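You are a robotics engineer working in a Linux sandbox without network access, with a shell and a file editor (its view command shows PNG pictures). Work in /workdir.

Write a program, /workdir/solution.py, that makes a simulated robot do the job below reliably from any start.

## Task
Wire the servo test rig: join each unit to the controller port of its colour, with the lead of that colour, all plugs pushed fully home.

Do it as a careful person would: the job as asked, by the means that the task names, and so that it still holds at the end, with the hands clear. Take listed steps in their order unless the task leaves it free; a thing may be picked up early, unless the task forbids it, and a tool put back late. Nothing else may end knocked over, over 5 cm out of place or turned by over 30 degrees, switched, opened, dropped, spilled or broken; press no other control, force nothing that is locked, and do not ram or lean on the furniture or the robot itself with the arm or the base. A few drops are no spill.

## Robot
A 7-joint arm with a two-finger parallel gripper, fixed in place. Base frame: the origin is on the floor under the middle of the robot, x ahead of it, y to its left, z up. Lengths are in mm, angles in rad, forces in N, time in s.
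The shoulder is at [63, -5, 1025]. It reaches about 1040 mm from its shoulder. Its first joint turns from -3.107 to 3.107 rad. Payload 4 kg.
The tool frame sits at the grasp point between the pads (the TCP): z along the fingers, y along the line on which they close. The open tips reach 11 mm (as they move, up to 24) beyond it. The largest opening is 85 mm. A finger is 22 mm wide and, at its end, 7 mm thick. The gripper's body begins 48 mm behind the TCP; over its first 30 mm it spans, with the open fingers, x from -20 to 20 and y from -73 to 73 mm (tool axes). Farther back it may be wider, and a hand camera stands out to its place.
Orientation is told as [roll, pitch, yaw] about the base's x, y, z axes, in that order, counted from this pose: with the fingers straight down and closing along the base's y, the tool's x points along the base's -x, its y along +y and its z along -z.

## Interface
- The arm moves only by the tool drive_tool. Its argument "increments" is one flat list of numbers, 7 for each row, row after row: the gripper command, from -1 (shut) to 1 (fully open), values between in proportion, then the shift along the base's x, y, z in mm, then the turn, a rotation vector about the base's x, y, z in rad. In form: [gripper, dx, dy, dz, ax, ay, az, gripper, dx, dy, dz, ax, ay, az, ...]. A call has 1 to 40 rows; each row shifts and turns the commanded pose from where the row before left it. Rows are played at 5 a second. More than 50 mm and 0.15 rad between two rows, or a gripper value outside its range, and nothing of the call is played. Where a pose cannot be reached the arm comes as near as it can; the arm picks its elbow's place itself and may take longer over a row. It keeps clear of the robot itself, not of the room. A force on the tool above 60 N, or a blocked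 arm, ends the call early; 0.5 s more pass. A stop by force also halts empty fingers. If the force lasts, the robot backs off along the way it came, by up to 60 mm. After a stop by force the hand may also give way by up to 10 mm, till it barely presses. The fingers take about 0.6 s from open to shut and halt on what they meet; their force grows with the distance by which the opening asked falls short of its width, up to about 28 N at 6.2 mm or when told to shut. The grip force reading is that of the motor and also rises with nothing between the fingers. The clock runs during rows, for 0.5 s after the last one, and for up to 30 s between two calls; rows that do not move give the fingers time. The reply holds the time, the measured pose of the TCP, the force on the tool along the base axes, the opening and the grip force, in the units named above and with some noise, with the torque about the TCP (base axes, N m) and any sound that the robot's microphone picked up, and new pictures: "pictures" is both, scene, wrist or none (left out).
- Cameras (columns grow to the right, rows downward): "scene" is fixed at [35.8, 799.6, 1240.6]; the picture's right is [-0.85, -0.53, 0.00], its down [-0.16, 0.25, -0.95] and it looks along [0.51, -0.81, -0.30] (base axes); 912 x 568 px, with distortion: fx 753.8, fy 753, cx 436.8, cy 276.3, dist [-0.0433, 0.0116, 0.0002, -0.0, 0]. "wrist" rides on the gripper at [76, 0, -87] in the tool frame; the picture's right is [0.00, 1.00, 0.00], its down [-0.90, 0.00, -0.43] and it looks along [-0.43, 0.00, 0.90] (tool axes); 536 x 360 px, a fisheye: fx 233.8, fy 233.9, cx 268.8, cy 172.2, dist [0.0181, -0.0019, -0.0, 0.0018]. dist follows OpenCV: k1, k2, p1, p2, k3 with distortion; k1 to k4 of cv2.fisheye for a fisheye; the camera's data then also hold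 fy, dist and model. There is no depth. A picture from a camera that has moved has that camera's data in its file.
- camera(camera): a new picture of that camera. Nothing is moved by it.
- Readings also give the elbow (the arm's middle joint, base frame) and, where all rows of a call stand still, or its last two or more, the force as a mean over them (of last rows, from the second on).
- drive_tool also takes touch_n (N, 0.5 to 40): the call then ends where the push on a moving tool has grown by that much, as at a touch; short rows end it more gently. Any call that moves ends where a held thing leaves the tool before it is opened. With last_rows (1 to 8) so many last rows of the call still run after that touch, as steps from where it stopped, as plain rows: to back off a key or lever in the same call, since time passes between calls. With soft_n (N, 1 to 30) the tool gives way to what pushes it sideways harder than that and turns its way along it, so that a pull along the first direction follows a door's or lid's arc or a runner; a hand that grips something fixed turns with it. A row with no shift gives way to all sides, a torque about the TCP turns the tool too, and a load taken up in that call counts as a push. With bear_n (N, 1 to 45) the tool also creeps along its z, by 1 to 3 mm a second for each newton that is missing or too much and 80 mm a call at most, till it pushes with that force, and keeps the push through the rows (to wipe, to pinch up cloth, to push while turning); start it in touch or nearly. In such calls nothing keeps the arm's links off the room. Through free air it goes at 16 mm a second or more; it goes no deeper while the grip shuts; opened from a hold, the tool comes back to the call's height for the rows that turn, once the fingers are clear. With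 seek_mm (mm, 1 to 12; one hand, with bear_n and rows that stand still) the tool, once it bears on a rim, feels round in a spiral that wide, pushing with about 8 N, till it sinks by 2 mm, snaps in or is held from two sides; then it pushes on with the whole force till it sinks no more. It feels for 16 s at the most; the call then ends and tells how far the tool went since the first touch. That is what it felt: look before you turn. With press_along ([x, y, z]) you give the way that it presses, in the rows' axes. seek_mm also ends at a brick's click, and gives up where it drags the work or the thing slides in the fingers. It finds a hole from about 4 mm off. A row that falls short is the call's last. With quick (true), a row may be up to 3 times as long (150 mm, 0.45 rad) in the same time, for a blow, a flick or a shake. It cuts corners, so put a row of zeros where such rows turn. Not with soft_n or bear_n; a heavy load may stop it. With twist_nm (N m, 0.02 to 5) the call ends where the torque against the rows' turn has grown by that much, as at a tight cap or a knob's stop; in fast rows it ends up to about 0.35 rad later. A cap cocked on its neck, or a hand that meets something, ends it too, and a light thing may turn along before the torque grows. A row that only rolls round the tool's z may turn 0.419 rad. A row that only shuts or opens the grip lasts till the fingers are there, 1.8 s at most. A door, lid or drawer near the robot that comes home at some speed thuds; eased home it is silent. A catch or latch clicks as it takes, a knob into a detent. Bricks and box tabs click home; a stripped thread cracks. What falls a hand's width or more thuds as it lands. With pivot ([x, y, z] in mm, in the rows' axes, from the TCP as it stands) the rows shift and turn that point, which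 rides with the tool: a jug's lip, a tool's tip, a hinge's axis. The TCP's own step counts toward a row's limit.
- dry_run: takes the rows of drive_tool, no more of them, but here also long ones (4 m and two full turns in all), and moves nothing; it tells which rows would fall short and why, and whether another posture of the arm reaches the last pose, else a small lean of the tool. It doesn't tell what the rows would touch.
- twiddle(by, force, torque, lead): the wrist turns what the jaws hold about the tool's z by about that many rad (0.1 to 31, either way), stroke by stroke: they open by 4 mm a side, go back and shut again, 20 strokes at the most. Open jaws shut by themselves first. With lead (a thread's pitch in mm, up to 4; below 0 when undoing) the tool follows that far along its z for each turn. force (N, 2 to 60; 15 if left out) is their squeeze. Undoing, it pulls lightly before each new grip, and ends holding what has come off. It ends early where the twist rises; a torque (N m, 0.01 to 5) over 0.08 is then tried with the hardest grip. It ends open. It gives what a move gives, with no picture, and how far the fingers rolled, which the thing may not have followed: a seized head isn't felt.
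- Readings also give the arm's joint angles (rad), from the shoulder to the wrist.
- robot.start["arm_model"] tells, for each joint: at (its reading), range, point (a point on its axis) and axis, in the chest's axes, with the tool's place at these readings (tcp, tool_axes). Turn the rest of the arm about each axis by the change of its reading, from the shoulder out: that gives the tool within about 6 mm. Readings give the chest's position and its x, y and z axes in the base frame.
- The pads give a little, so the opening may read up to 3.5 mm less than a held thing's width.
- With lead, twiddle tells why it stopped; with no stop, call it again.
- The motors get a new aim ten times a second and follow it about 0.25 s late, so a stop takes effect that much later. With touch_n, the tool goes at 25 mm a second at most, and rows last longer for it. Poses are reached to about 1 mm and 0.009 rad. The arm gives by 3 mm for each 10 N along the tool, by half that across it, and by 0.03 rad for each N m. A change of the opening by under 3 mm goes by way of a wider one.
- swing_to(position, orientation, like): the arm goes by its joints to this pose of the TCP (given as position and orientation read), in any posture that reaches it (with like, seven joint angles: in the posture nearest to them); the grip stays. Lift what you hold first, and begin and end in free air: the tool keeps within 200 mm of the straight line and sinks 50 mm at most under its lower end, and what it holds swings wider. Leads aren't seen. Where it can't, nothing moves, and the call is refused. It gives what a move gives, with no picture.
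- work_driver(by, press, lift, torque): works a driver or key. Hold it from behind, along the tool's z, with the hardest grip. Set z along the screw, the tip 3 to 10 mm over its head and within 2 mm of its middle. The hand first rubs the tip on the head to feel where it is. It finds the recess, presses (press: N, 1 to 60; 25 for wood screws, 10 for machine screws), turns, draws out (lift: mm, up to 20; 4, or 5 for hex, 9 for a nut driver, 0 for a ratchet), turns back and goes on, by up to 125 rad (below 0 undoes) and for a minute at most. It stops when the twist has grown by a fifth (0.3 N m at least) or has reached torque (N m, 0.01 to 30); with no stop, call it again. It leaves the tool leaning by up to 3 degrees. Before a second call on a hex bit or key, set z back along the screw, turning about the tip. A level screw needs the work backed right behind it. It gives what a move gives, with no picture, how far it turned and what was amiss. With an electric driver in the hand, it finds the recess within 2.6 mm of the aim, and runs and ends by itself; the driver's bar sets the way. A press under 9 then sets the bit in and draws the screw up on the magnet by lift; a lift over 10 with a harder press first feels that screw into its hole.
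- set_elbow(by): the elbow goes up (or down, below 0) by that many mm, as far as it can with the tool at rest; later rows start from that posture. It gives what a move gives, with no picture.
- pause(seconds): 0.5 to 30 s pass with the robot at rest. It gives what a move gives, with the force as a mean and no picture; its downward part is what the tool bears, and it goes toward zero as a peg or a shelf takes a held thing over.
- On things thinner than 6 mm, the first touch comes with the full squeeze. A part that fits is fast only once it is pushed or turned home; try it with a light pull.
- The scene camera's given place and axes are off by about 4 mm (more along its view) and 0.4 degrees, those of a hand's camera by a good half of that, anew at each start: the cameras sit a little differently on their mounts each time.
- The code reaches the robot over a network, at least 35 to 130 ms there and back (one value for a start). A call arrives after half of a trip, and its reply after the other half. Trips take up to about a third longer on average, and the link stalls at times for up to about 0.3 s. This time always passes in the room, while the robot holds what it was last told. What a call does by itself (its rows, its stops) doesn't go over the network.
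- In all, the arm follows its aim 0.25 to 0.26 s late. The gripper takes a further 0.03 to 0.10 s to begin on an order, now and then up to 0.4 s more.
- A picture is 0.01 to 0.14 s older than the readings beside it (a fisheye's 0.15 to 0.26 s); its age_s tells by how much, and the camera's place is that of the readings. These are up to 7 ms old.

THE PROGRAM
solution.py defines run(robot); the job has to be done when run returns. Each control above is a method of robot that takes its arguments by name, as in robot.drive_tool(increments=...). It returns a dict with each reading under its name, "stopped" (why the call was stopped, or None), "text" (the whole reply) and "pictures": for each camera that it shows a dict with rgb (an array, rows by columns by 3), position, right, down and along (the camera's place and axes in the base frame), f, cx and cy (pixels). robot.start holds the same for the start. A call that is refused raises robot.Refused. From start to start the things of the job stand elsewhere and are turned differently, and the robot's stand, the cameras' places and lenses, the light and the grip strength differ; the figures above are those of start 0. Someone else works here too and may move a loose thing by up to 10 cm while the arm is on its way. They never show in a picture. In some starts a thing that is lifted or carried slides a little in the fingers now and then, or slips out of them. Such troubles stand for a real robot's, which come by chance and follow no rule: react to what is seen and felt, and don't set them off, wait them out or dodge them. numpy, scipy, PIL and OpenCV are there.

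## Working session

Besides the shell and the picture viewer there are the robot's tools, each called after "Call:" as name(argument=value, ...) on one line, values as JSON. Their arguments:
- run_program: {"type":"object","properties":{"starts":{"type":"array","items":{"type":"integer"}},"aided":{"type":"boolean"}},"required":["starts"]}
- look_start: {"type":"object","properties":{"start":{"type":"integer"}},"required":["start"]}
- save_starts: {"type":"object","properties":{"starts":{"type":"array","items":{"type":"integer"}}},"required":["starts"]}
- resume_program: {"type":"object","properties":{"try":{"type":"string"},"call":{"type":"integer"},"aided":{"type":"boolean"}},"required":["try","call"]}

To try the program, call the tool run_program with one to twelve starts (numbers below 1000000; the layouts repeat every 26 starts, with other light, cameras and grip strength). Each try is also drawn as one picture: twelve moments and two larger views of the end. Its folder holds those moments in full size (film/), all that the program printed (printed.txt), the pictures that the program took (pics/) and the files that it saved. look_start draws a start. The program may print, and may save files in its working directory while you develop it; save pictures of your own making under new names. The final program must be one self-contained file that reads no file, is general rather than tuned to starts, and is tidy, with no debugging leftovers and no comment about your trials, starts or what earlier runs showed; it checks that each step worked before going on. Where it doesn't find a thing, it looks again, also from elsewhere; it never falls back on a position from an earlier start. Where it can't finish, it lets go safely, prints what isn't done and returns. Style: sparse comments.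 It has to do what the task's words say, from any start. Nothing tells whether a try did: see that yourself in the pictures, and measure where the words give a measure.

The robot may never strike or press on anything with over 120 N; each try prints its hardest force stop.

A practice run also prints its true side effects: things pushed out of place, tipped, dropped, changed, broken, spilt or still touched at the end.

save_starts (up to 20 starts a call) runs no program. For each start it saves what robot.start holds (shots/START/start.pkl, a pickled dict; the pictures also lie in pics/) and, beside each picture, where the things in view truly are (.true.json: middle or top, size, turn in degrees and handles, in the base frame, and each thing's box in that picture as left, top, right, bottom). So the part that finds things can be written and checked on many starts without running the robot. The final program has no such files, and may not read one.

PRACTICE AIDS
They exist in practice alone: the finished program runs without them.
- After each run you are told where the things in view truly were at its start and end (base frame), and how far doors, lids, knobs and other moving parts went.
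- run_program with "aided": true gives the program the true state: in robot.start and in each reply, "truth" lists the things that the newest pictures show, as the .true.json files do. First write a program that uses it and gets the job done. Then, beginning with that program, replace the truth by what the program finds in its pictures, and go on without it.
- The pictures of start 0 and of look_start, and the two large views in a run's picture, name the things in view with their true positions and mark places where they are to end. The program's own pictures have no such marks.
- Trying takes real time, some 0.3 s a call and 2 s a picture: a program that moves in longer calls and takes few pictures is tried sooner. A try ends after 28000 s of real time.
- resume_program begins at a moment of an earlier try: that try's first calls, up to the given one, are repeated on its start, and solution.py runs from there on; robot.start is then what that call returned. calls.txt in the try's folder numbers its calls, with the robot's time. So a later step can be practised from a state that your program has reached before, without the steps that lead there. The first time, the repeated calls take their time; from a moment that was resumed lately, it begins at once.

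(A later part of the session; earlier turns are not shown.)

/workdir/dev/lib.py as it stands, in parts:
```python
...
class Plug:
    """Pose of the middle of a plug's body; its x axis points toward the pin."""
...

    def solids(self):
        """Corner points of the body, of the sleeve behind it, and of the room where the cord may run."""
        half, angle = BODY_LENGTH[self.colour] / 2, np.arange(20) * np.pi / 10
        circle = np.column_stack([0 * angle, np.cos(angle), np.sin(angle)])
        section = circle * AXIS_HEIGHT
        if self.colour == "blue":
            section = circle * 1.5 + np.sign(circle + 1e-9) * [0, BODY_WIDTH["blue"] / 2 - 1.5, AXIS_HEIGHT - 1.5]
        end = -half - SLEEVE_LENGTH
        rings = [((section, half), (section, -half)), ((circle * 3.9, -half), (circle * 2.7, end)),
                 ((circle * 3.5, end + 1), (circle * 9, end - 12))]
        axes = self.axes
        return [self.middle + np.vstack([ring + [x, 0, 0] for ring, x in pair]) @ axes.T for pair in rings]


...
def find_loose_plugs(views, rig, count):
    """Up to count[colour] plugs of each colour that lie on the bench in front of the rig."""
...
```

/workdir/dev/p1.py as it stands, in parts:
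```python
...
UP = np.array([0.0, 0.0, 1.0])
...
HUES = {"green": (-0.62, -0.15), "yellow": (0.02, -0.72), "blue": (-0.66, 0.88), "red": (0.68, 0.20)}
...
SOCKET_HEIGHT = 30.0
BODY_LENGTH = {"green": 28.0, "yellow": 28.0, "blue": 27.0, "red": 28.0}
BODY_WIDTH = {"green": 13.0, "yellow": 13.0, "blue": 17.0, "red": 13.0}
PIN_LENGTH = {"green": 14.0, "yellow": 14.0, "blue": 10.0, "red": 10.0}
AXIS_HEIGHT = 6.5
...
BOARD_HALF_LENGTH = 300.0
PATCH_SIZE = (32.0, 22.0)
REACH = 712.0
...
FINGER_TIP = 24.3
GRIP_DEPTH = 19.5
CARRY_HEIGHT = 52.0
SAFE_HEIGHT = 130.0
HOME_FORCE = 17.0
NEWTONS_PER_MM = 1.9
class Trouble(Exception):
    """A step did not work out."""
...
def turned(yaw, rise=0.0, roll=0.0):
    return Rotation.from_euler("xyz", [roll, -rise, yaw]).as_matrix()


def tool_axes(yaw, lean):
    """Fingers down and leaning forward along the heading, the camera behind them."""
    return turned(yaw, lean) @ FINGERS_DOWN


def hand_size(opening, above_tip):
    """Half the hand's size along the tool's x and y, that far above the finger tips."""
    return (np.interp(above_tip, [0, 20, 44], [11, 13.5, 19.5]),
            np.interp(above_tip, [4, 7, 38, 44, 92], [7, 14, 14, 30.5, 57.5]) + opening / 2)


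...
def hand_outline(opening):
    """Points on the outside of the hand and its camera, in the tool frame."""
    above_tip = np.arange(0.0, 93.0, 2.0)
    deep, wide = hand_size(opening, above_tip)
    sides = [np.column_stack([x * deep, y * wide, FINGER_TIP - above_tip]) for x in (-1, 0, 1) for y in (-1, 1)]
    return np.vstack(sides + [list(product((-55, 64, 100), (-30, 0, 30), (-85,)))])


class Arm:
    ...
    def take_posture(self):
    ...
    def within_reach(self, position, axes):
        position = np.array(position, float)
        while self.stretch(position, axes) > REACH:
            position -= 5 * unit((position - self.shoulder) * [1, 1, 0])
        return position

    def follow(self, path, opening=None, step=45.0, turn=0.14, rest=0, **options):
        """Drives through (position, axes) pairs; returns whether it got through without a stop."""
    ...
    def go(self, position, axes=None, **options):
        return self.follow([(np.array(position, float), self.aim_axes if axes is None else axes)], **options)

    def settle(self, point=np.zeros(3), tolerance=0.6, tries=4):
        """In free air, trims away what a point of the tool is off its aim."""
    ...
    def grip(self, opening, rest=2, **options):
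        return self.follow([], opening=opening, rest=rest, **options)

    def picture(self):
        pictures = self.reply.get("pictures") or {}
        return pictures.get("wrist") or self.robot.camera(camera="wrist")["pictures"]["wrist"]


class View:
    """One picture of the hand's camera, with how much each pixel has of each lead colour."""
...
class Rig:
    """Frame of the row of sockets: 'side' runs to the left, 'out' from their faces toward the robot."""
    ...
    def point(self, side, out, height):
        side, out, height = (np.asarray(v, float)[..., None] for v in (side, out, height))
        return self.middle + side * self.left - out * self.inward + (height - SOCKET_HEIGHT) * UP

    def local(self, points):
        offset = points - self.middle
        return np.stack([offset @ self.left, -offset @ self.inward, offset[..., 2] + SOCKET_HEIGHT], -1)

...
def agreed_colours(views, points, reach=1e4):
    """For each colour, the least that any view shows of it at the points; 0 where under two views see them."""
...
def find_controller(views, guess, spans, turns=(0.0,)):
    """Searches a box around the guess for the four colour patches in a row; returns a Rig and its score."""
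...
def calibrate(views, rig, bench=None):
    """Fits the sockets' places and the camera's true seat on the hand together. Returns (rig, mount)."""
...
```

View /tmp/a.png

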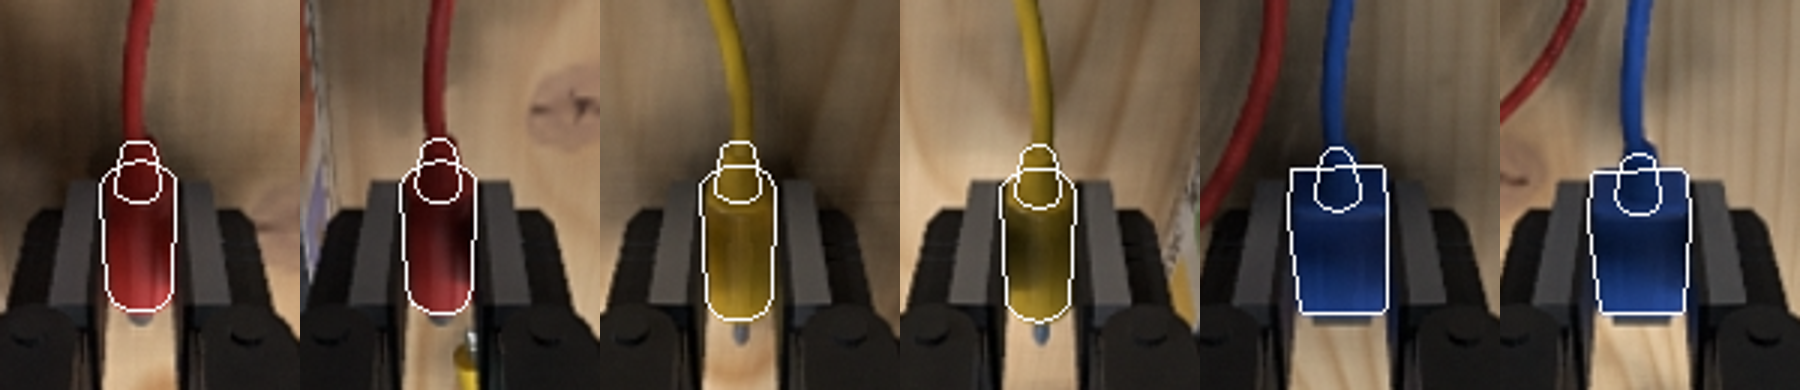

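```bash
cd /workdir/dev; cat > p3.py <<'E'


def seated_plug(rig, key, gap=0.0):
    socket = rig.sockets[key]
    corners = [socket + x * PATCH_SIZE[0] / 2 * rig.left + z * PATCH_SIZE[1] / 2 * UP for x in (-1, 1) for z in (-1, 1)]
    return Plug(key[0], socket - (BODY_LENGTH[key[0]] / 2 + gap) * rig.inward, rig.yaw, backdrop=np.array(corners))


def plug_gap(views, rig, key):
    """How far the plug in a socket stands off its face; None if the socket is empty."""
    views = sorted(views, key=lambda view: np.linalg.norm(view.place - rig.sockets[key]))[:3]
    out, across = np.meshgrid(np.arange(17.0, 28.0), np.arange(-3.0, 4.0))
    points = rig.sockets[key] - out[..., None] * rig.inward + across[..., None] * rig.left
    if agreed_colours(views, points)[key[0]].mean() < 0.55:
        return None
    plug = fit_plug(seated_plug(rig, key, 2.0), views, slack=(30, 0.5, 0.01, 0.01, 0.001, 0.001))
    return None if plug is None else float(rig.local(plug.middle)[1] - BODY_LENGTH[key[0]] / 2)


def find_cords(views, rig, plugs, around=None):
    """For each colour, points on its lead, in the air or on the bench."""
    side, out = np.meshgrid(np.arange(-520.0, 520.0, 2.0), np.arange(-20.0, 190.0, 2.0))
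    keep = (out > 5) | (np.abs(side) > BOARD_HALF_LENGTH)
    if around is not None:
        keep &= np.linalg.norm(rig.point(side, out, 0.0) - around, axis=-1) < 90
    grid = rig.point(side[keep][:, None], out[keep][:, None], np.arange(2.0, 31.0, 4.0))
    amounts = [agreed_colours(views, part, 470) for part in np.array_split(grid, 1 + len(grid) // 20000)]
    cords = {}
    for colour in HUES:
        points = grid[np.vstack([part[colour] for part in amounts]) > 0.6]
        for plug in plugs:
            if plug.colour == colour:
                x, y, _ = ((points - plug.middle) @ plug.axes).T
                points = np.vstack([points[(np.abs(x) > 32) | (np.abs(y) > 18)], plug.skin()])
        cords[colour] = points
    return cords


@dataclass
class Grasp:
    position: np.ndarray
    axes: np.ndarray
    opening: float
    lean: float
    room: float


def plan_grasp(arm, rig, plug, cords, socket=None, offsets=(-2.0, 0.5, -5.0, -8.0)):
    """The way to take a lying plug that leaves the hand the most room, or None."""
    near = np.vstack([points for colour, points in cords.items() if colour != plug.colour])
    near = near[np.linalg.norm(near - plug.middle, axis=1) < 110]
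    best, best_worth = None, -np.inf
    for offset, play, roll, lean in product(offsets, (11.0, 7.0), (0, 0.08, -0.08, 0.16, -0.16, 0.24, -0.24),
                                            (0.15, 0.0, 0.28)):
        opening = BODY_WIDTH[plug.colour] + play
        cost = 0.12 * abs(offset - offsets[0]) + 0.3 * (11 - play) + 8 * abs(roll) + 5 * abs(lean - 0.15)
        if 6 - cost < best_worth:
            continue
        axes = turned(plug.yaw, plug.rise, roll) @ tool_axes(0.0, lean)
        position = plug.along(offset) - GRIP_DEPTH * axes[:, 2]
        outline = position + hand_outline(opening) @ axes.T
        lift = max(rig.bench + 0.8 - outline[:, 2].min(), 0.0)
        position, outline = position + lift * UP, outline + lift * UP
        stretch = arm.stretch(position + 45 * UP, axes)
        if socket is not None:
            stretch = max(stretch, arm.stretch(socket - 12 * rig.inward + 40 * UP, tool_axes(rig.yaw, lean)))
        x, y, z = ((near + UP - position) @ axes).T
        deep, wide = hand_size(opening, FINGER_TIP - z)
        from_cords = np.max([np.abs(x) - deep, np.abs(y) - wide, z - FINGER_TIP], 0).min(initial=99)
        from_rig = rig.room(outline)
        room = min(from_cords, from_rig - 1)
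        worth = min(room, 6) - cost - 1.2 * lift - 0.3 * max(stretch - REACH, 0)
        if lift < 2.8 and from_rig > 0.5 and from_cords > -2 and worth > best_worth:
            best, best_worth = Grasp(position, axes, opening, lean, room), worth
    return best


def bezier(*knots):
    t = np.linspace(0, 1, 60)[:, None]
    return sum(weight * knot for weight, knot in
               zip(((1 - t) ** 3, 3 * t * (1 - t) ** 2, 3 * t * t * (1 - t), t ** 3), knots))


def forecast(rig, colour, loose, free, cord):
    """For each further stage of a lead: roughly where it will lie, and the plug and socket that come next."""
    side_of = {end: rig.local(rig.sockets[colour, end])[0] for end in ("port", "unit")}
    outward = np.sign(side_of["unit"] - side_of["port"])
    loose = sorted(loose, key=lambda plug: outward * rig.local(plug.middle)[0])
    stages = [(cord, plug, key) for plug, key in zip(loose[:1], free)]
    if len(loose) == 2:
        side, out, _ = rig.local(loose[1].middle)
        plug = Plug(colour, rig.point(side_of["port"] + outward * min(abs(side - side_of["port"]), 225),
                                      out + 0.25 * (118 - out), AXIS_HEIGHT),
                    rig.yaw + outward * (np.pi / 2 - 0.75 * (118 - out) / 130))
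        arc = bezier(rig.point(side_of["port"], 36, 0), rig.point(side_of["port"], 125, 0), plug.along(-130),
                     plug.along(-22))
        stages.append((np.vstack([arc, plug.skin()]), plug, free[1]))
    bulge = 245 - 0.66 * abs(side_of["unit"] - side_of["port"])
    loop = bezier(*(rig.point(side_of[end], out, 0) for end, out in
                    (("port", 36), ("port", bulge), ("unit", bulge), ("unit", 36))))
    return stages + [(loop if stages else cord, None, None)]


def rank_steps(rig, loose, free, cords):
    """Next (plug, socket) pairs, first those after which the fewest plugs will lie under other cords."""
    leads = [forecast(rig, colour, [plug for plug in loose if plug.colour == colour],
                      [key for key in free if key[0] == colour], cords[colour]) for colour in HUES]

    def crowding(plug, points):
        x, y, _ = ((points - plug.middle) @ turned(plug.yaw)).T
        return np.exp(-np.maximum(np.abs(x) - 12, np.abs(y) - 20).min(initial=99) / 9)

    @lru_cache(None)
    def options(state):
        found = []
        for k, stage in enumerate(state):
            plug = leads[k][stage][1]
            if plug is not None:
                cost = sum(crowding(plug, leads[j][state[j]][0]) for j in range(len(leads)) if j != k)
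                later = options(state[:k] + (stage + 1,) + state[k + 1:])
                found.append((cost + (later[0][0] if later else 0.0), k))
        return sorted(found)

    steps = [leads[k][0][1:] for _, k in options((0,) * len(leads))]
    taken = [id(plug) for plug, _ in steps]
    return steps + [(plug, (plug.colour, "unit")) for plug in loose if id(plug) not in taken]


@dataclass
class Held:
    """A plug in the fingers: its middle in the tool frame, and the lean at which it is level."""
    colour: str
    middle: np.ndarray
    lean: float

    def plug(self, arm):
        axes = arm.axes @ tool_axes(0.0, self.lean).T
        roll, fall, yaw = Rotation.from_matrix(axes).as_euler("xyz")
        return Plug(self.colour, arm.position + arm.axes @ self.middle, yaw, -fall, roll)


class Wiring:
    # Poses of the hand for pictures: side, out and height in the rig's frame, yaw and lean.
    SURVEY = [(215, 45, 125, 0.0, 0.45), (190, 45, 115, -0.7, 0.15), (75, 35, 120, 0.6, 0.4), (0, 75, 115, 0.0, 0.0),
              (-75, 35, 120, -0.6, 0.4), (-190, 45, 115, 0.7, 0.15), (-215, 45, 125, 0.0, 0.45)]
    LOOKS = [(-300, 35, 130, 0.0, 0.1), (-150, 140, 130, 0.0, 0.35), (0, 35, 130, 0.0, 0.1),
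             (150, 140, 130, 0.0, 0.35), (300, 35, 130, 0.0, 0.1)]

    def __init__(self, robot):
        self.arm = Arm(robot)
        self.mount = np.zeros(6)
        self.rig = None
        self.gaps = {}

    def snap(self, position, axes, opening=85.0):
        arm = self.arm
        if not arm.go(arm.within_reach(position, axes), axes, opening=opening, rest=2, pictures="wrist"):
            raise Trouble(f"the hand was stopped: {arm.reply['stopped']}")
        return View(arm.picture(), self.mount, opening)

    def tour(self, poses, shift=0.0):
        rig = self.rig
        if rig.local(self.arm.position)[0] * poses[0][0] < 0:
            poses = poses[::-1]
        views = []
        for side, out, height, yaw, lean in poses:
            views.append(self.snap(rig.point(side + shift, out, height), tool_axes(rig.yaw + yaw, lean)))
            self.arm.settle(tolerance=6)
        return views

    def find_rig(self):
        for x, y, lean in ((560, 40, 0.45), (520, -60, 0.55), (560, 150, 0.3), (480, 0, 0.3)):
            views = [self.snap([x, y + by, 1090], tool_axes(0.0, lean)) for by in (-70, 70)]
            self.rig, score = find_controller(views, Rig([660, y, 880], 0.0), (220, 160, 45))
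            if score > 0.5:
                return
        raise Trouble("the rig is not found")

    def survey(self):
        for shift in (0.0, 25.0, -25.0):
            views = self.tour(self.SURVEY, shift)
            rig, score = find_controller(views[2:5], self.rig, (24, 24, 15), np.arange(-2, 3) * 0.06)
            try:
                if score > 0.5:
                    self.rig, self.mount = calibrate(views, rig)
                    self.rig, self.mount = calibrate(views, self.rig, self.feel_bench(views))
                    return
            except Trouble as trouble:
                print(trouble)
                self.withdraw()
        raise Trouble("the sockets could not be measured")

    def feel_bench(self, views):
        """Touches the bench at a clear spot and returns its height."""
        arm, rig = self.arm, self.rig
        cords = np.vstack(list(find_cords(views, rig, []).values()))
        spots = [rig.point(side, out, 0.0) for side in range(-180, 181, 20) for out in range(60, 141, 10)]
        spot = max(spots, key=lambda spot: np.linalg.norm((cords - spot)[:, :2], axis=1).min(initial=999))
        axes = tool_axes(rig.yaw, 0.15)
        contact = spot - FINGER_TIP * axes[:, 2]
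        arm.follow([(contact + 100 * UP, axes), (contact + 22 * UP, axes)], opening=13.0, rest=1)
        missed = arm.go(contact + 7 * UP, step=3.0, touch_n=3) and arm.go(contact - 5 * UP, step=1.0, touch_n=2.5)
        bench = (arm.position + hand_outline(13.0) @ arm.axes.T)[:, 2].min()
        self.withdraw()
        if missed or abs(bench - rig.bench) > 3:
            raise Trouble("the bench is not felt where it is seen")
        return bench

    def withdraw(self):
        """Straight up from wherever the hand is."""
        arm = self.arm
        arm.go(arm.aim + max(self.rig.bench + SAFE_HEIGHT - arm.aim[2], 0) * UP, step=30)

    def look(self, shift):
        """Takes stock of the sockets, the loose plugs and the cords."""
        arm, rig = self.arm, self.rig
        if abs(arm.joints[4]) > 3.0 or arm.joints[5] > -0.3:
            arm.take_posture()
        views = self.tour(self.LOOKS, shift)
        self.gaps = {key: plug_gap(views, rig, key) for key in rig.sockets}
        count = {colour: sum(self.gaps[colour, end] is None for end in ("port", "unit")) for colour in HUES}
        loose = find_loose_plugs(views, rig, count)
        return views, loose, find_cords(views, rig, loose)

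    def inspect(self, plug, views):
        """Measures a loose plug from close above; returns it and the views that show it."""
        arm = self.arm
        axes = tool_axes(plug.yaw, 0.15)
        above = plug.middle - GRIP_DEPTH * axes[:, 2] + 48 * UP
        while self.rig.room(above + hand_outline(24.0) @ axes.T) < 6:
            above -= 4 * self.rig.inward
        arm.go(arm.within_reach(above + 55 * UP, axes), axes, opening=24.0)
        close = self.snap(above, axes, 24.0)
        views = [view for view in views if np.linalg.norm(view.place - plug.middle) < 340]
        rough = fit_plug(plug, [close], slack=(30, 30, 0.01, 1.0, 0.001, 0.001), rounds=(10, 6))
        if rough is None or rough.misfit > 0.3:
            raise Trouble(f"the {plug.colour} plug is not where it was seen")
        fine = fit_plug(rough, views + [close], rounds=(4,))
        if fine is None or fine.misfit > 0.33:
            raise Trouble(f"the views of the {plug.colour} plug do not agree")
        if abs(fine.rise) < 0.07 and self.rig.local(fine.middle)[2] < AXIS_HEIGHT + 2.5:
            fine = fit_plug(rough, [close], slack=(30, 30, 0.01, 1.0, 0.001, 0.001), rounds=(4,)) or rough
        return fine, views + [close]

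    def see_held(self, held):
        """Where along its own axis the held plug shows, counted from where it should be."""
        expected = held.plug(self.arm)
        seen = fit_plug(expected, [View(self.arm.picture(), self.mount)], slack=(30, 3, 0.01, 0.01, 0.001, 0.001),
                        rounds=(10, 6, 4))
        if seen is None or seen.misfit > 0.3:
            return None
        return float((seen.middle - expected.middle) @ expected.axes[:, 0])

    def take(self, plug, grasp):
        arm = self.arm
        arm.follow([(np.r_[grasp.position[:2], arm.aim[2]], grasp.axes), (grasp.position + 18 * UP, grasp.axes)],
                   opening=grasp.opening, step=20, rest=1)
        arm.settle(np.array([0, 0, GRIP_DEPTH]), tolerance=0.8)
        if not arm.go(grasp.position, step=3.0, rest=1, touch_n=4) and arm.position[2] > grasp.position[2] + 1.5:
            raise Trouble(f"something is in the way at the {plug.colour} plug")
        arm.grip(0.0, rest=4, pictures="wrist")
        if abs(arm.width - BODY_WIDTH[plug.colour]) > 1.5:
            raise Trouble(f"the fingers have not got the {plug.colour} plug alone: {arm.width:.1f} mm")
        held = Held(plug.colour, arm.axes.T @ (plug.middle - arm.position) * [1, 0, 1], grasp.lean)
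        off = self.see_held(held)
        if off is None or abs(off) > 3:
            raise Trouble(f"the {plug.colour} plug does not sit right in the fingers")
        held.middle += tool_axes(0.0, held.lean).T @ [off, 0, 0]
        return held

    def hand_for(self, held, key, out, up=0.0):
        """The hand's pose that holds the plug's body that far before a socket."""
        axes = tool_axes(self.rig.yaw, held.lean)
        return seated_plug(self.rig, key, out).middle + up * UP - axes @ held.middle, axes

    def carry(self, held, key):
        arm, rig = self.arm, self.rig
        stand_off = PIN_LENGTH[held.colour] + 24
        lifted = arm.aim + (CARRY_HEIGHT - AXIS_HEIGHT) * UP
        clear = lifted - max(55 - rig.local(lifted)[1], 0) * rig.inward
        path = [(lifted, arm.aim_axes), (clear, arm.aim_axes),
                self.hand_for(held, key, stand_off, CARRY_HEIGHT - SOCKET_HEIGHT), self.hand_for(held, key, stand_off)]
        if not arm.follow(path, step=16, turn=0.11, rest=2, pictures="wrist"):
            raise Trouble(f"the {held.colour} plug is not carried to its socket: {arm.reply['stopped']}")
        off = self.see_held(held)
        if off is None or abs(off) > 3 or abs(arm.width - BODY_WIDTH[held.colour]) > 1.5:
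            raise Trouble(f"the {held.colour} plug has slipped")
        held.middle += tool_axes(0.0, held.lean).T @ [off, 0, 0]

    def gap(self, held):
        return self.rig.local(held.plug(self.arm).middle)[1] - BODY_LENGTH[held.colour] / 2

    def push(self, limit, bias):
        """Pushes toward the rig until the force reaches the limit, giving way sideways."""
        arm, inward = self.arm, self.rig.inward
        for _ in range(14):
            force = arm.force - bias
            along = -force @ inward
            if along > limit - 1:
                return
            step = np.clip((limit - along) / NEWTONS_PER_MM, 1.0, 5.0)
            if not arm.go(arm.aim + step * inward + 0.2 * (force + along * inward), step=2.5, rest=2):
                raise Trouble(f"the push was stopped: {arm.reply['stopped']}")

    def insert(self, held, key):
        arm, pin = self.arm, PIN_LENGTH[held.colour]
        tip = held.middle + tool_axes(0.0, held.lean).T @ [BODY_LENGTH[held.colour] / 2 + pin, 0, 0]
        for up in (0.0, 2.5, -2.5, 5.0, -5.0):
            arm.go(*self.hand_for(held, key, pin + 4, up), step=10, rest=1)
            arm.settle(tip)
            arm.grip(0.0)
            bias = arm.force
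            self.push(9.0, bias)
            if self.gap(held) < pin - 3:
                self.push(HOME_FORCE, bias)
                break
            arm.go(arm.aim + (self.gap(held) - pin - 10) * self.rig.inward, step=5)
        else:
            raise Trouble(f"the {held.colour} plug does not find its socket")
        gap = self.gap(held)
        self.let_go(held.colour)
        if gap > 2:
            raise Trouble(f"the {held.colour} plug stops {gap:.1f} mm short")

    def let_go(self, colour):
        arm = self.arm
        arm.go(arm.position, step=5)
        arm.grip(BODY_WIDTH[colour] + 9, rest=3)
        arm.go(arm.aim + 25 * UP - 4 * self.rig.inward, step=12)
        self.withdraw()

    def put_back(self, colour, grasp):
        """Lays the held plug down where it was taken from."""
        arm = self.arm
        over = grasp.position + (CARRY_HEIGHT - AXIS_HEIGHT) * UP
        if arm.position[2] > grasp.position[2] + 8 and arm.width > 2:
            arm.follow([(np.r_[arm.aim[:2], over[2]], arm.aim_axes), (over, grasp.axes),
                        (grasp.position + 18 * UP, grasp.axes)], step=16, turn=0.11)
            arm.go(grasp.position + UP, step=3.0, touch_n=3)
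        self.let_go(colour)

    def connect(self, plug, grasp, key):
        try:
            held = self.take(plug, grasp)
        except Trouble:
            self.let_go(plug.colour)
            raise
        try:
            self.carry(held, key)
            self.insert(held, key)
        except Trouble:
            if self.arm.opening == 0:
                self.put_back(plug.colour, grasp)
            raise

    def press_home(self, key):
        arm = self.arm
        held = Held(key[0], np.array([0.0, 0.0, GRIP_DEPTH]) + tool_axes(0.0, 0.15).T @ [3, 0, 0], 0.15)
        position, axes = self.hand_for(held, key, self.gaps[key])
        arm.follow([(position + 80 * UP, axes), (position + 18 * UP, axes)], opening=BODY_WIDTH[key[0]] + 9, rest=1)
        arm.settle(held.middle)
        if arm.go(position, step=3.0, rest=2, touch_n=4):
            bias = arm.force
            arm.grip(0.0, rest=4)
            self.push(HOME_FORCE, bias)
        self.let_go(key[0])

    def next_step(self, views, loose, cords):
        rig = self.rig
        free = [key for key, gap in self.gaps.items() if gap is None]
        for plug, key in rank_steps(rig, loose, free, cords):
            if plan_grasp(self.arm, rig, plug, cords, rig.sockets[key]) is None:
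                continue
            seen, close = self.inspect(plug, views)
            others = [other for other in loose if other is not plug]
            grasp = plan_grasp(self.arm, rig, seen, find_cords(close, rig, others, seen.middle), rig.sockets[key])
            if grasp is not None:
                return self.connect(seen, grasp, key)
            self.withdraw()
        raise Trouble("no loose plug can be taken")

    def work(self):
        self.arm.take_posture()
        self.find_rig()
        self.survey()
        setbacks = 0
        while setbacks < 8:
            try:
                stock = self.look((0.0, 40.0, -40.0)[setbacks % 3])
                proud = [key for key, gap in self.gaps.items() if gap is not None and gap > 2]
                if proud:
                    setbacks += 1
                    self.press_home(proud[0])
                elif None in self.gaps.values():
                    self.next_step(*stock)
                else:
                    return
            except Trouble as trouble:
                print(trouble)
                setbacks += 1
                self.withdraw()
        raise Trouble("too many setbacks")


def run(robot):
    wiring = Wiring(robot)
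    try:
        wiring.work()
        print("All four leads are plugged in.")
    except (Trouble, robot.Refused) as trouble:
        left = [" ".join(key) for key, gap in wiring.gaps.items() if gap is None or gap > 2]
        print(f"Stopped: {trouble}. Not plugged home: {', '.join(left) or 'all sockets'}.")
E
python3 - <<'E'
s=open('/workdir/dev/p2.py').read()
s=s.replace('''    def solids(self):''','''    def skin(self):
        """Points over the plug's top, from its sleeve to its pin."""
        half, wide = BODY_LENGTH[self.colour] / 2, BODY_WIDTH[self.colour] / 2
        body = product(np.linspace(-half, half, 10), np.linspace(-wide, wide, 5), [4.0])
        line = product(np.arange(-half - 18, half + PIN_LENGTH[self.colour], 3.0), (-2.0, 2.0), [1.0])
        return self.middle + np.array([*body, *line]) @ self.axes.T

    def solids(self):''')
open('/workdir/dev/p2.py','w').write(s)
E
cat > dbg.py <<'E'


# ---------------- development logging ----------------
import pickle, time
np.set_printoptions(precision=1, suppress=True, linewidth=200)
_log = open('log.txt', 'w'); _D = []; _W = [None]
def L(*a): print(f"[{_W[0].arm.reply['time_s']:.0f}]", *a, file=_log, flush=True)
_print = print
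def print(*a, **k):
    _print(*a, **k)
    if 'file' not in k: L('PRINT', *a)
def _truth():
    t = _W[0].arm.reply.get('truth') or []
    return [x for x in (t['things'] if isinstance(t, dict) else t) if 'plug' in x['name']]
def _err(p):
    T = [t for t in _truth() if t['name'].startswith(p.colour)]
    if not T: return ''
    t = min(T, key=lambda t: np.linalg.norm(t['centre'] - p.middle))
    return f"err {p.axes.T @ (p.along((PIN_LENGTH[p.colour]-8)/2) - t['centre'])} yaw {(np.degrees(p.yaw)-t['yaw'])%180-90:.0f} tilt {t['tilt']}"
def _P(p):
    return None if p is None else f"{p.colour[0]}{np.round(_W[0].rig.local(p.middle)*[1,1,1],1)} y{np.degrees(p.yaw):.0f} r{np.degrees(p.rise):.0f} m{p.misfit:.2f}"
def _wrap(owner, name, after):
    f = owner[name] if isinstance(owner, dict) else getattr(owner, name)
    def g(*a, **k):
        r = f(*a, **k); after(r, *a, **k); return r
    owner.__setitem__(name, g) if isinstance(owner, dict) else setattr(owner, name, g)
def _save(kind, **k):
    _D.append(dict(kind=kind, t=_W[0].arm.reply['time_s'], **k)); pickle.dump(_D, open('D.pkl', 'wb'))
_G = globals()
_wrap(Wiring, '__init__', lambda r, s, robot: _W.__setitem__(0, s))
def _vinit(r, s, picture, *a):
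    s.t = _W[0].arm.reply['time_s']; s.pic = picture; s.truth = _truth(); s.opening = a[1] if len(a) > 1 else 85
_wrap(View, '__init__', _vinit)
def _V(vs): return [dict(pic=v.pic, opening=v.opening, truth=v.truth, t=v.t) for v in vs]
_wrap(_G, 'find_controller', lambda r, *a: L('controller', r[0].middle, round(float(r[1]), 2)))
def _cal(r, *a):
    L('cal', r[0].middle, round(r[0].yaw, 4), r[1][:3], a[2:])
    _save('cal', middle=r[0].middle, yaw=r[0].yaw, sockets=r[0].sockets, mount=r[1])
_wrap(_G, 'calibrate', _cal)
def _look(r, s, shift):
    L('LOOK gaps', {k[0][0] + k[1][0]: round(g, 1) for k, g in s.gaps.items() if g is not None}, 'q', np.round(s.arm.joints, 2).tolist())
    L('   loose', ' '.join(f"{p.colour[0]}({s.rig.local(p.middle)[0]:.0f},{s.rig.local(p.middle)[1]:.0f},{np.degrees(p.yaw):.0f})" for p in r[1]))
    _save('look', views=_V(r[0]), loose=[vars(p) for p in r[1]], cords=r[2], gaps=dict(s.gaps))
_wrap(Wiring, 'look', _look)
_fit = fit_plug; _last = []
def fit_plug(p, vs, **k):
    r = _fit(p, vs, **k); _last.append(r); return r
_insp = Wiring.inspect
def _inspect(s, plug, views):
    _last.clear()
    try:
        r = _insp(s, plug, views); _save('inspect', views=_V(r[1][-1:]), plug=vars(r[0])); return r
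    finally: L('inspect', _P(plug), '->', [(_P(p), _err(p)) for p in _last[1:] or _last if p])
Wiring.inspect = _inspect
_wrap(_G, 'plan_grasp', lambda r, arm, rig, p, *a, **k: L('  grasp', _P(p), r and f"open {r.opening} lean {r.lean} room {r.room:.1f} roll {(r.axes[2,1]):.2f} at {r.axes.T@(p.middle-r.position)}"))
def _seen(r, s, held):
    p = held.plug(s.arm)
    L('  held', held.middle, 'off', r and round(r, 1), 'misfit', _last[-1] and round(_last[-1].misfit, 2), _err(p), 'w', s.arm.width, 'F', s.arm.force, 'z', round(s.arm.position[2], 1))
    _save('held', pic=s.arm.picture(), p=s.arm.position, R=s.arm.axes, held=dict(vars(held), middle=held.middle.copy()), truth=_truth(), off=r)
_wrap(Wiring, 'see_held', _seen)
_held = [None]
_wrap(Wiring, 'hand_for', lambda r, s, held, key, *a: _held.__setitem__(0, (held, key)))
_push = Wiring.push
def _p(s, limit, bias):
    tr = []; go = s.arm.go
    def g(*a, **k):
        r = go(*a, **k); tr.append(f"{s.gap(_held[0][0]):.1f}:" + ','.join(f'{v:.0f}' for v in s.arm.force - bias)); return r
    s.arm.go = g
    try: _push(s, limit, bias)
    finally:
        del s.arm.go; h, key = _held[0]
        L('  push', key, ' '.join(tr), 'yz', (h.plug(s.arm).middle - s.rig.sockets[key])[1:])
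Wiring.push = _p
_wrap(Arm, '_read', lambda r, s, reply: _W[0] and (reply.get('stopped') or reply.get('sound')) and L('  STOP', reply.get('stopped'), reply.get('sound'), s.position, s.force))
E
cat > build.sh <<'E'
cd /workdir/dev; cat p1.py p2.py p3.py > lib.py
if [ "$1" = final ]; then cp lib.py ../solution.py; else cat lib.py dbg.py $1 > ../solution.py; fi
python3 -m pyflakes lib.py 2>/dev/null; python3 -c "import lib"
E
sh build.sh
```

```text
(no output)
```

Call:
run_program(starts=[0,2,23], aided=true)

```text
start 0: the program ran to its end; ended at 535 s after 271 calls; force stops 0; side effects: none; picture: runs/008_start0/film.png
truly, at the start (base frame, mm): green lead middle [547.0, 267.0, 853.0]; green plug middle [552.0, 413.0, 856.0], turned 7.0 degrees; green plug middle [518.0, 122.0, 856.0], turned -11.0 degrees; yellow lead middle [532.0, 245.0, 856.0]; yellow plug middle [499.0, 391.0, 856.0], turned 8.0 degrees; yellow plug middle [573.0, 102.0, 856.0], turned 8.0 degrees; blue lead middle [497.0, -170.0, 853.0]; blue plug middle [508.0, -23.0, 856.0], turned -4.0 degrees; blue plug middle [487.0, -316.0, 856.0], turned -4.0 degrees; red lead middle [585.0, -147.0, 853.0]; red plug middle [585.0, -1.0, 856.0], turned 0.0 degrees; red plug middle [586.0, -294.0, 856.0], turned 0.0 degrees
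truly, at the end (base frame, mm): green lead middle [534.0, 189.0, 869.0]; green plug middle [602.0, 280.0, 879.0], turned -91.0 degrees; green plug middle [602.0, 103.0, 880.0], turned 90.0 degrees; yellow lead middle [525.0, 121.0, 871.0]; yellow plug middle [602.0, 188.0, 880.0], turned -90.0 degrees; yellow plug middle [602.0, 61.0, 880.0], turned 89.0 degrees; blue lead middle [524.0, -40.0, 870.0]; blue plug middle [599.0, 19.0, 880.0], turned -90.0 degrees; blue plug middle [599.0, -108.0, 880.0], turned 90.0 degrees; red lead middle [534.0, -110.0, 870.0]; red plug middle [600.0, -23.0, 880.0], turned -90.0 degrees; red plug middle [600.0, -200.0, 880.0], turned 90.0 degrees; plywood sheet middle [913.0, -94.0, 851.0], turned -74.0 degrees
truly, parts that move: wire cutters handle turns from 0 (shut) to 22 (open) degrees: -0 at the start, -0 to -0 on the way, -0 at the end
All four leads are plugged in.

start 2: the program ran to its end; ended at 485 s after 243 calls; force stops 0; side effects: none; picture: runs/008_start2/film.png
truly, at the start (base frame, mm): green lead middle [693.0, 206.0, 853.0]; green plug middle [709.0, 354.0, 856.0], turned -6.0 degrees; green plug middle [676.0, 58.0, 856.0], turned -6.0 degrees; yellow lead middle [604.0, 225.0, 853.0]; yellow plug middle [620.0, 373.0, 856.0], turned -6.0 degrees; yellow plug middle [589.0, 76.0, 856.0], turned -6.0 degrees; blue lead middle [595.0, -191.0, 853.0]; blue plug middle [581.0, -45.0, 856.0], turned 5.0 degrees; blue plug middle [609.0, -336.0, 856.0], turned 5.0 degrees; red lead middle [662.0, -158.0, 853.0]; red plug middle [639.0, -13.0, 856.0], turned 9.0 degrees; red plug middle [686.0, -303.0, 856.0], turned 9.0 degrees
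truly, at the end (base frame, mm): green lead middle [635.0, 139.0, 868.0]; green plug middle [702.0, 230.0, 880.0], turned -90.0 degrees; green plug middle [702.0, 53.0, 880.0], turned 90.0 degrees; yellow lead middle [625.0, 69.0, 869.0]; yellow plug middle [702.0, 138.0, 880.0], turned -90.0 degrees; yellow plug middle [702.0, 11.0, 880.0], turned 90.0 degrees; blue lead middle [624.0, -90.0, 870.0]; blue plug middle [700.0, -31.0, 880.0], turned -90.0 degrees; blue plug middle [699.0, -158.0, 880.0], turned 90.0 degrees; red lead middle [634.0, -158.0, 871.0]; red plug middle [700.0, -73.0, 880.0], turned -90.0 degrees; red plug middle [700.0, -250.0, 880.0], turned 90.0 degrees; wire cutters middle [903.0, 202.0, 855.0], turned -21.0 degrees; wire cutters handle middle [902.0, 234.0, 856.0], turned to -0.0 degrees (shut 0.0, open 22.0); camera tripod middle [1055.0, 212.0, 1115.0], turned -39.0 degrees
truly, parts that move: wire cutters handle turns from 0 (shut) to 22 (open) degrees: -0 at the start, -0 to -0 on the way, -0 at the end
the blue unit is not found
the blue unit is not found
All four leads are plugged in.

start 23: the program ran to its end; ended at 479 s after 247 calls; force stops 0; side effects: none; picture: runs/008_start23/film.png
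truly, at the start (base frame, mm): green lead middle [573.0, 354.0, 853.0]; green plug middle [600.0, 501.0, 856.0], turned -11.0 degrees; green plug middle [545.0, 208.0, 856.0], turned -11.0 degrees; yellow lead middle [502.0, 297.0, 853.0]; yellow plug middle [499.0, 446.0, 856.0], turned 1.0 degrees; yellow plug middle [506.0, 149.0, 856.0], turned 1.0 degrees; blue lead middle [534.0, -66.0, 853.0]; blue plug middle [482.0, 68.0, 856.0], turned 10.0 degrees; blue plug middle [597.0, -197.0, 856.0], turned 23.0 degrees; red lead middle [491.0, -64.0, 855.0]; red plug middle [541.0, 68.0, 856.0], turned -33.0 degrees; red plug middle [501.0, -208.0, 856.0], turned 15.0 degrees
truly, at the end (base frame, mm): green lead middle [534.0, 289.0, 869.0]; green plug middle [602.0, 380.0, 880.0], turned -90.0 degrees; green plug middle [602.0, 203.0, 880.0], turned 90.0 degrees; yellow lead middle [525.0, 219.0, 870.0]; yellow plug middle [602.0, 288.0, 880.0], turned -90.0 degrees; yellow plug middle [602.0, 161.0, 880.0], turned 90.0 degrees; blue lead middle [525.0, 59.0, 866.0]; blue plug middle [599.0, 119.0, 879.0], turned -90.0 degrees; blue plug middle [599.0, -8.0, 880.0], turned 90.0 degrees; red lead middle [534.0, -9.0, 872.0]; red plug middle [600.0, 77.0, 880.0], turned -90.0 degrees; red plug middle [600.0, -100.0, 880.0], turned 90.0 degrees; wire cutters middle [803.0, 352.0, 855.0], turned -21.0 degrees; wire cutters handle middle [802.0, 384.0, 856.0], turned to -0.0 degrees (shut 0.0, open 22.0); camera tripod middle [955.0, 361.0, 1115.0], turned -39.0 degrees
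truly, parts that move: wire cutters handle turns from 0 (shut) to 22 (open) degrees: -0 at the start, -0 to -0 on the way, -0 at the end
the blue unit is not found
All four leads are plugged in.
```

```bash
cd /workdir; cat runs/008_start0/log.txt | cut -c1-260; grep -h -E "PRINT|controller|cal " runs/008_start{2,23}/log.txt
```

```text
[17] controller [610.  39. 880.] 0.67
[36] controller [613.  39. 877.] 0.69
[36] cal [613.6  39.8 880.1] -0.0008 [0.9 1.3 2.5] ()
[48]   STOP stopped in row 8: the force on the tool changed by as much as was asked; the commanded pose now lies on the row's line, as far along as the tool got None [470.3  59.1 875.5] [-1.   0.5  0.5]
[49] cal [613.6  39.8 879.8] -0.0008 [0.9 1.  2.7] (np.float64(849.8169282027834),)
[62] LOOK gaps {} q [-0.05, 0.73, 0.89, 1.22, 2.52, -1.37, 0.89]
[62]    loose g(84,95,-100) g(372,62,100) y(350,115,100) y(67,40,-80) b(-64,106,90) b(-357,124,-90) r(-334,27,-90) r(-42,27,90)
[62]   grasp b[-64.  106.    6.5] y90 r0 m0.00 open 28.0 lean 0.0 room 39.1 roll 0.00 at [-2.  -0.  19.5]
[71] inspect b[-64.  106.    6.5] y90 r0 m0.00 -> [('b[-63.9 105.7   7.7] y86 r2 m0.14', 'err [0.1 0.2 1.6] yaw 0 tilt 90'), ('b[-63.2 105.7   6.5] y86 r-0 m0.10', 'err [0.7 0.1 0.3] yaw 0 tilt 90')]
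[71]   grasp b[-63.2 105.7   6.5] y86 r-0 m0.10 open 28.0 lean 0.0 room 38.7 roll 0.00 at [-2.  -0.  19.5]
[78]   held [-2.   0.  20.8] off -0.8 misfit 0.16 err [ 1.6  0.2 -0.7] yaw -1 tilt 89 w 17.5 F [ 0.2 -0.1  0.8] z 877.1
[83]   held [-1.2  0.  20.8] off 1.1 misfit 0.18 err [ 0.3 -0.1  0.1] yaw -1 tilt 90 w 17.5 F [ 0.1  0.1 -0.6] z 899.9
[94]   push ('blue', 'port') 8.9:-0,-0,-0 6.4:-5,0,2 5.6:-7,0,1 5.2:-8,1,1 yz [0.1 0. ]
[97]   push ('blue', 'port') 0.7:-9,0,1 -0.1:-16,0,3 yz [0.2 0.1]
[113] LOOK gaps {'bp': -0.0} q [0.97, 0.84, 0.91, 1.0, 2.53, -1.44, -0.25]
[113]    loose g(84,95,-100) g(372,62,100) y(350,115,100) y(67,40,-80) b(-245,131,-90) r(-334,27,-90) r(-41,27,90)
[113]   grasp b[-245.   131.     6.5] y-90 r0 m0.00 open 28.0 lean 0.0 room 58.5 roll 0.00 at [-2.  -0.  19.5]
[121] inspect b[-245.   131.     6.5] y-90 r0 m0.00 -> [('b[-244.5  131.3    7.6] y-90 r-1 m0.14', 'err [-0.4  0.1  1.4] yaw 1 tilt 90'), ('b[-245.7  131.3    6.5] y-90 r-0 m0.12', 'err [0.8 0.1 0.3] yaw 1 tilt 90')]
[121]   grasp b[-245.7  131.3    6.5] y-90 r-0 m0.12 open 28.0 lean 0.0 room 58.7 roll 0.00 at [-2.  -0.  19.5]
[129]   held [-0.3  0.  19.5] off -0.8 misfit 0.13 err [ 0.8 -0.2 -0.7] yaw 0 tilt 91 w 16.6 F [ 0.1 -0.  -0.2] z 875.8
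[134]   held [ 0.5  0.  19.5] off 1.1 misfit 0.19 err [ 0.7 -0.1 -0.3] yaw 0 tilt 91 w 17.2 F [ 0.6 -0.1 -0.5] z 899.2
[143]   push ('blue', 'unit') 9.8:-0,-0,-0 7.1:-4,-1,1 5.8:-7,0,1 5.1:-8,0,2 yz [-0.1 -0.1]
[147]   push ('blue', 'unit') 1.0:-9,0,1 0.3:-15,2,2 0.4:-16,1,2 yz [-0.2  0.1]
[163] LOOK gaps {'bp': 0.2, 'bu': 0.4} q [0.95, 0.82, 0.82, 1.0, 2.61, -1.42, -0.29]
[163]    loose g(85,95,-100) g(373,62,100) y(350,115,100) y(67,40,-80) r(-335,27,-90) r(-41,28,90)
[163]   grasp r[-41.   28.    6.5] y90 r0 m0.00 open 24.0 lean 0.0 room -0.3 roll -0.08 at [-8.   0.  20.1]
[171] inspect r[-41.   28.    6.5] y90 r0 m0.00 -> [('r[-41.5  28.3   7.3] y90 r-0 m0.21', 'err [ 0.4 -0.3  1.2] yaw -0 tilt 90'), ('r[-40.8  28.2   6.5] y90 r-0 m0.08', 'err [ 1.1 -0.3  0.3] yaw -0 tilt 90')]
[171]   grasp r[-40.8  28.2   6.5] y90 r-0 m0.08 open 24.0 lean 0.0 room -0.3 roll -0.08 at [-8.   0.  20.1]
[178]   held [-8.3  0.  20.2] off -0.8 misfit 0.15 err [ 1.1 -0.5  0.3] yaw 0 tilt 90 w 12.8 F [0.  0.  0.1] z 876.5
[184]   held [-7.5  0.  20.2] off 0.5 misfit 0.1 err [ 0.1  0.1 -0. ] yaw -1 tilt 90 w 12.8 F [ 0.1  0.1 -0.9] z 900.2
[193]   push ('red', 'port') 8.9:-1,1,-0 6.9:-5,0,1 5.6:-7,1,2 5.2:-8,1,2 yz [-0.2  0.5]
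[197]   push ('red', 'port') 1.2:-9,1,2 0.2:-15,1,2 0.2:-16,0,1 yz [-0.3  0.5]
[213] LOOK gaps {'bu': 0.4, 'rp': -0.7} q [0.97, 0.83, 0.89, 1.01, 2.56, -1.43, -0.25]
[213]    loose g(84,95,-100) g(373,62,100) y(351,115,100) y(66,40,-80) b(13,31,20) r(-290,39,-60)
[213]   grasp r[-290.    39.     6.5] y-60 r0 m0.00 open 24.0 lean 0.0 room 5.9 roll 0.08 at [-5.  -0.  20.1]
[222] inspect r[-290.    39.     6.5] y-60 r0 m0.00 -> [('r[-289.8   39.6    6.7] y-64 r-3 m0.08', 'err [-0.   0.2 -0.5] yaw 0 tilt 90'), ('r[-290.    39.6    6.5] y-64 r-0 m0.07', 'err [ 0.1  0.2 -0.7] yaw -0 tilt 90')]
[222]   grasp r[-290.    39.6    6.5] y-64 r-0 m0.07 open 24.0 lean 0.0 room 6.1 roll 0.08 at [-8.  -0.  20.1]
[230]   held [-8.2 -0.  20.2] off -0.3 misfit 0.11 err [ 1.   0.  -0.7] yaw -1 tilt 91 w 12.6 F [ 0.1 -0.1 -0. ] z 876.5
[235]   held [-7.9  0.  20.2] off -0.0 misfit 0.1 err [ 0.4 -0.  -0. ] yaw 0 tilt 91 w 12.6 F [ 0.3 -0.5 -0.1] z 900.2
[246]   push ('red', 'unit') 9.8:-0,0,-2 7.2:-4,2,0 5.8:-7,1,1 5.5:-8,2,1 yz [-0.2  0.8]
[251]   push ('red', 'unit') 1.2:-9,2,2 0.4:-15,1,1 0.4:-16,1,1 yz [0.  0.7]
[265] LOOK gaps {'bu': 0.4, 'rp': -0.6, 'ru': -0.8} q [0.94, 0.81, 0.79, 1.01, 2.63, -1.41, -0.3]
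[265]    loose g(84,95,-100) g(372,62,100) y(350,115,100) y(66,40,-80) b(13,31,20)
[265]   grasp b[13.  31.   6.5] y20 r0 m0.00 open 28.0 lean 0.15 room 6.7 roll 0.00 at [-7.8  0.  21.4]
[273] inspect b[13.  31.   6.5] y20 r0 m0.00 -> [('b[12.2 32.3  7.6] y18 r1 m0.13', 'err [0.4 0.3 1.4] yaw 0 tilt 90'), ('b[12.2 31.8  6.5] y18 r-0 m0.10', 'err [0.8 0.1 0.3] yaw 0 tilt 90')]
[273]   grasp b[12.2 31.8  6.5] y18 r-0 m0.10 open 28.0 lean 0.15 room 6.3 roll -0.00 at [-4.8 -0.  20.9]
[280]   held [-5.8  0.  21.3] off 0.2 misfit 0.11 err [ 0.8 -0.  -0.7] yaw -0 tilt 90 w 17.2 F [-0.   0.2  0.1] z 876.5
[283]   held [-6.   0.  21.3] off 1.1 misfit 0.14 err [ 1.1 -0.1 -0.2] yaw -1 tilt 90 w 17.2 F [-0.1  0.  -0.5] z 900.0
[292]   push ('blue', 'port') 9.1:0,-0,0 6.4:-4,-0,1 5.2:-7,0,2 4.7:-8,-1,2 yz [-0.2  0.3]
[296]   push ('blue', 'port') 0.7:-8,-0,1 -0.4:-15,-0,5 -0.4:-16,-1,3 yz [0.2 0.5]
[314] LOOK gaps {'bp': 0.1, 'bu': 0.2, 'rp': -0.8, 'ru': -1.2} q [0.96, 0.82, 0.83, 1.03, 2.6, -1.4, -0.27]
[314]    loose g(84,95,-100) g(373,62,100) y(350,115,100) y(67,40,-80)
[314]   grasp y[67.  40.   6.5] y-80 r0 m0.00 open 24.0 lean 0.15 room 4.8 roll 0.08 at [-1.7 -0.2 22. ]
[322] inspect y[67.  40.   6.5] y-80 r0 m0.00 -> [('y[65.5 40.7  6.8] y-81 r-1 m0.11', 'err [-0.4  0.5  0.6] yaw 1 tilt 90'), ('y[65.2 40.6  6.5] y-82 r-0 m0.06', 'err [-0.1  0.5  0.3] yaw 0 tilt 90')]
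[322]   grasp y[65.2 40.6  6.5] y-82 r-0 m0.06 open 24.0 lean 0.0 room 4.4 roll 0.08 at [-8.  -0.  20.1]
[329]   held [-7.7  0.  20. ] off -0.7 misfit 0.14 err [-0.   0.3  0.3] yaw 1 tilt 90 w 13.0 F [0.1 0.1 0.2] z 876.2
[334]   held [-7.  0. 20.] off 1.5 misfit 0.12 err [-0.7 -0.4 -0.6] yaw 0 tilt 90 w 13.0 F [ 0.   0.1 -0.3] z 899.4
[345]   push ('yellow', 'port') 13.2:0,0,-0 10.2:-3,-0,2 6.9:-3,-1,1 5.7:-7,-1,2 5.3:-8,-0,2 yz [0.1 0. ]
[350]   push ('yellow', 'port') 0.7:-9,-1,2 0.1:-16,-1,3 0.1:-16,-1,2 0.0:-18,-0,1 yz [0.2 0.2]
[366] LOOK gaps {'yp': 0.1, 'bp': 0.1, 'bu': 0.2, 'rp': -0.9, 'ru': -1.1} q [-0.06, 0.74, 0.88, 1.21, 2.51, -1.37, 0.9]
[366]    loose g(83,95,-100) g(373,62,100) y(246,118,80)
[366]   grasp y[246.  118.    6.5] y80 r0 m0.00 open 24.0 lean 0.0 room 28.3 roll 0.00 at [-2.  -0.  19.5]
[374] inspect y[246.  118.    6.5] y80 r0 m0.00 -> [('y[245.4 118.5   7.2] y85 r-1 m0.09', 'err [ 0.3 -0.5 -0. ] yaw 0 tilt 90'), ('y[245.7 118.6   6.5] y85 r-0 m0.08', 'err [ 0.7 -0.4 -0.7] yaw 0 tilt 90')]
[374]   grasp y[245.7 118.6   6.5] y85 r-0 m0.08 open 24.0 lean 0.0 room 25.7 roll 0.00 at [-2.   0.  19.5]
[381]   held [-1.2 -0.  19.4] off -0.4 misfit 0.12 err [ 0.7  0.2 -0.7] yaw -0 tilt 90 w 12.6 F [ 0.1 -0.4  0. ] z 875.7
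[386]   held [-0.9  0.  19.4] off 0.1 misfit 0.11 err [ 0.1  0.2 -0.1] yaw -1 tilt 90 w 12.6 F [ 0.3  0.1 -0.3] z 899.3
[399]   push ('yellow', 'unit') 13.4:0,0,0 10.0:-4,1,-0 7.3:-3,-0,0 6.2:-7,-1,2 6.0:-7,-1,2 5.6:-9,-0,1 yz [-0.2  0.1]
[404]   push ('yellow', 'unit') 0.7:-10,-1,2 0.8:-15,-1,2 0.7:-17,-1,1 yz [-0.1  0.3]
[420] LOOK gaps {'yp': 0.6, 'yu': 0.6, 'bp': 0.4, 'bu': 0.4, 'rp': -0.4, 'ru': -0.9} q [-0.05, 0.74, 0.9, 1.22, 2.5, -1.37, 0.9]
[420]    loose g(84,95,-100) g(372,62,100)
[420]   grasp g[84.  95.   6.5] y-100 r0 m0.00 open 20.0 lean 0.0 room 0.4 roll 0.00 at [ 0.5 -0.  19.5]
[428] inspect g[84.  95.   6.5] y-100 r0 m0.00 -> [('g[85.2 95.3  7.8] y-101 r-0 m0.11', 'err [-0.1 -0.2  1.7] yaw 0 tilt 90'), ('g[84.3 95.3  6.5] y-101 r-0 m0.07', 'err [ 0.8 -0.1  0.3] yaw 0 tilt 90')]
[428]   grasp g[84.3 95.3  6.5] y-101 r-0 m0.07 open 20.0 lean 0.0 room 3.1 roll -0.16 at [-2.   0.3 21.2]
[437]   held [-1.8  0.  21.9] off -0.6 misfit 0.13 err [ 0.6  0.5 -0.5] yaw 0 tilt 90 w 12.5 F [ 0.1 -0.   0.1] z 878.0
[444]   held [-1.2  0.  21.9] off 0.5 misfit 0.29 err [-0.3  0.1  0.2] yaw 0 tilt 90 w 12.5 F [ 0.2 -0.2 -0.1] z 901.1
[458]   push ('green', 'port') 13.5:-0,0,0 10.2:-3,-1,-0 7.3:-3,-1,-1 6.2:-7,0,0 5.3:-10,-1,2 yz [0.1 0.3]
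[462]   push ('green', 'port') 1.1:-9,-0,2 0.7:-15,-0,3 0.7:-17,-0,1 yz [-0.1  0.4]
[477] LOOK gaps {'gp': -0.7, 'yp': -0.2, 'yu': 0.1, 'bp': -0.1, 'bu': 0.1, 'rp': -0.9, 'ru': -0.9} q [-0.03, 0.76, 0.97, 1.2, 2.46, -1.4, 0.93]
[477]    loose g(298,80,70)
[477]   grasp g[298.   80.    6.5] y70 r0 m0.00 open 24.0 lean 0.0 room 22.5 roll 0.00 at [-2.   0.  19.5]
[488] inspect g[298.   80.    6.5] y70 r0 m0.00 -> [('g[296.3  81.3   7.7] y73 r-4 m0.08', 'err [ 0.1 -0.4  0.3] yaw -0 tilt 90')]
[488]   grasp g[296.3  81.3   7.7] y73 r-4 m0.08 open 24.0 lean 0.15 room 25.0 roll 0.00 at [-2.  -0.  19.8]
[494]   held [-2.1 -0.  19.2] off -0.4 misfit 0.11 err [0.1 0.3 0.3] yaw 0 tilt 90 w 12.8 F [ 0.   0.1 -0. ] z 876.5
[499]   held [-1.7  0.  19.1] off 0.4 misfit 0.07 err [-0.9 -0.4  0.6] yaw 2 tilt 95 w 12.8 F [ 0.  -0.  -0.7] z 899.3
[512]   push ('green', 'unit') 13.6:-2,0,-1 10.8:-3,-1,-1 7.8:-3,-0,-1 7.3:-9,-2,-0 yz [-0.2 -0.9]
[520]   push ('green', 'unit') 5.7:-13,-2,1 4.8:-16,-2,1 2.3:-14,-1,1 1.5:-13,-1,1 1.2:-15,-1,1 1.2:-18,-2,2 yz [-0.3 -0.2]
[535] LOOK gaps {'gp': -0.8, 'gu': -0.0, 'yp': -0.1, 'yu': 0.1, 'bp': 0.1, 'bu': 0.3, 'rp': -0.8, 'ru': -0.8} q [-0.03, 0.75, 0.95, 1.21, 2.47, -1.4, 0.92]
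[535]    loose 
[535] PRINT All four leads are plugged in.
[15] controller [715. -12. 874.] 0.77
[34] controller [718. -12. 871.] 0.78
[34] PRINT the blue unit is not found
[51] controller [718. -12. 871.] 0.82
[51] PRINT the blue unit is not found
[70] controller [715.  -9. 874.] 0.81
[70] cal [713.   -9.8 880. ] 0.0 [-0.1  1.  -2.4] ()
[82] cal [713.   -9.8 879.8] 0.0 [-0.1  0.9 -2.3] (np.float64(849.8109392667831),)
[484] PRINT All four leads are plugged in.
[12] controller [610. 138. 880.] 0.59
[32] controller [607. 141. 886.] 0.73
[32] PRINT the blue unit is not found
[50] controller [610. 141. 883.] 0.74
[50] cal [612.7 140.1 881.8] -0.0002 [0.6 1.3 0.7] ()
[60] cal [612.7 140.1 880.1] -0.0002 [ 0.6 -0.3  1.7] (np.float64(849.9746795351268),)
[479] PRINT All four leads are plugged in.
```

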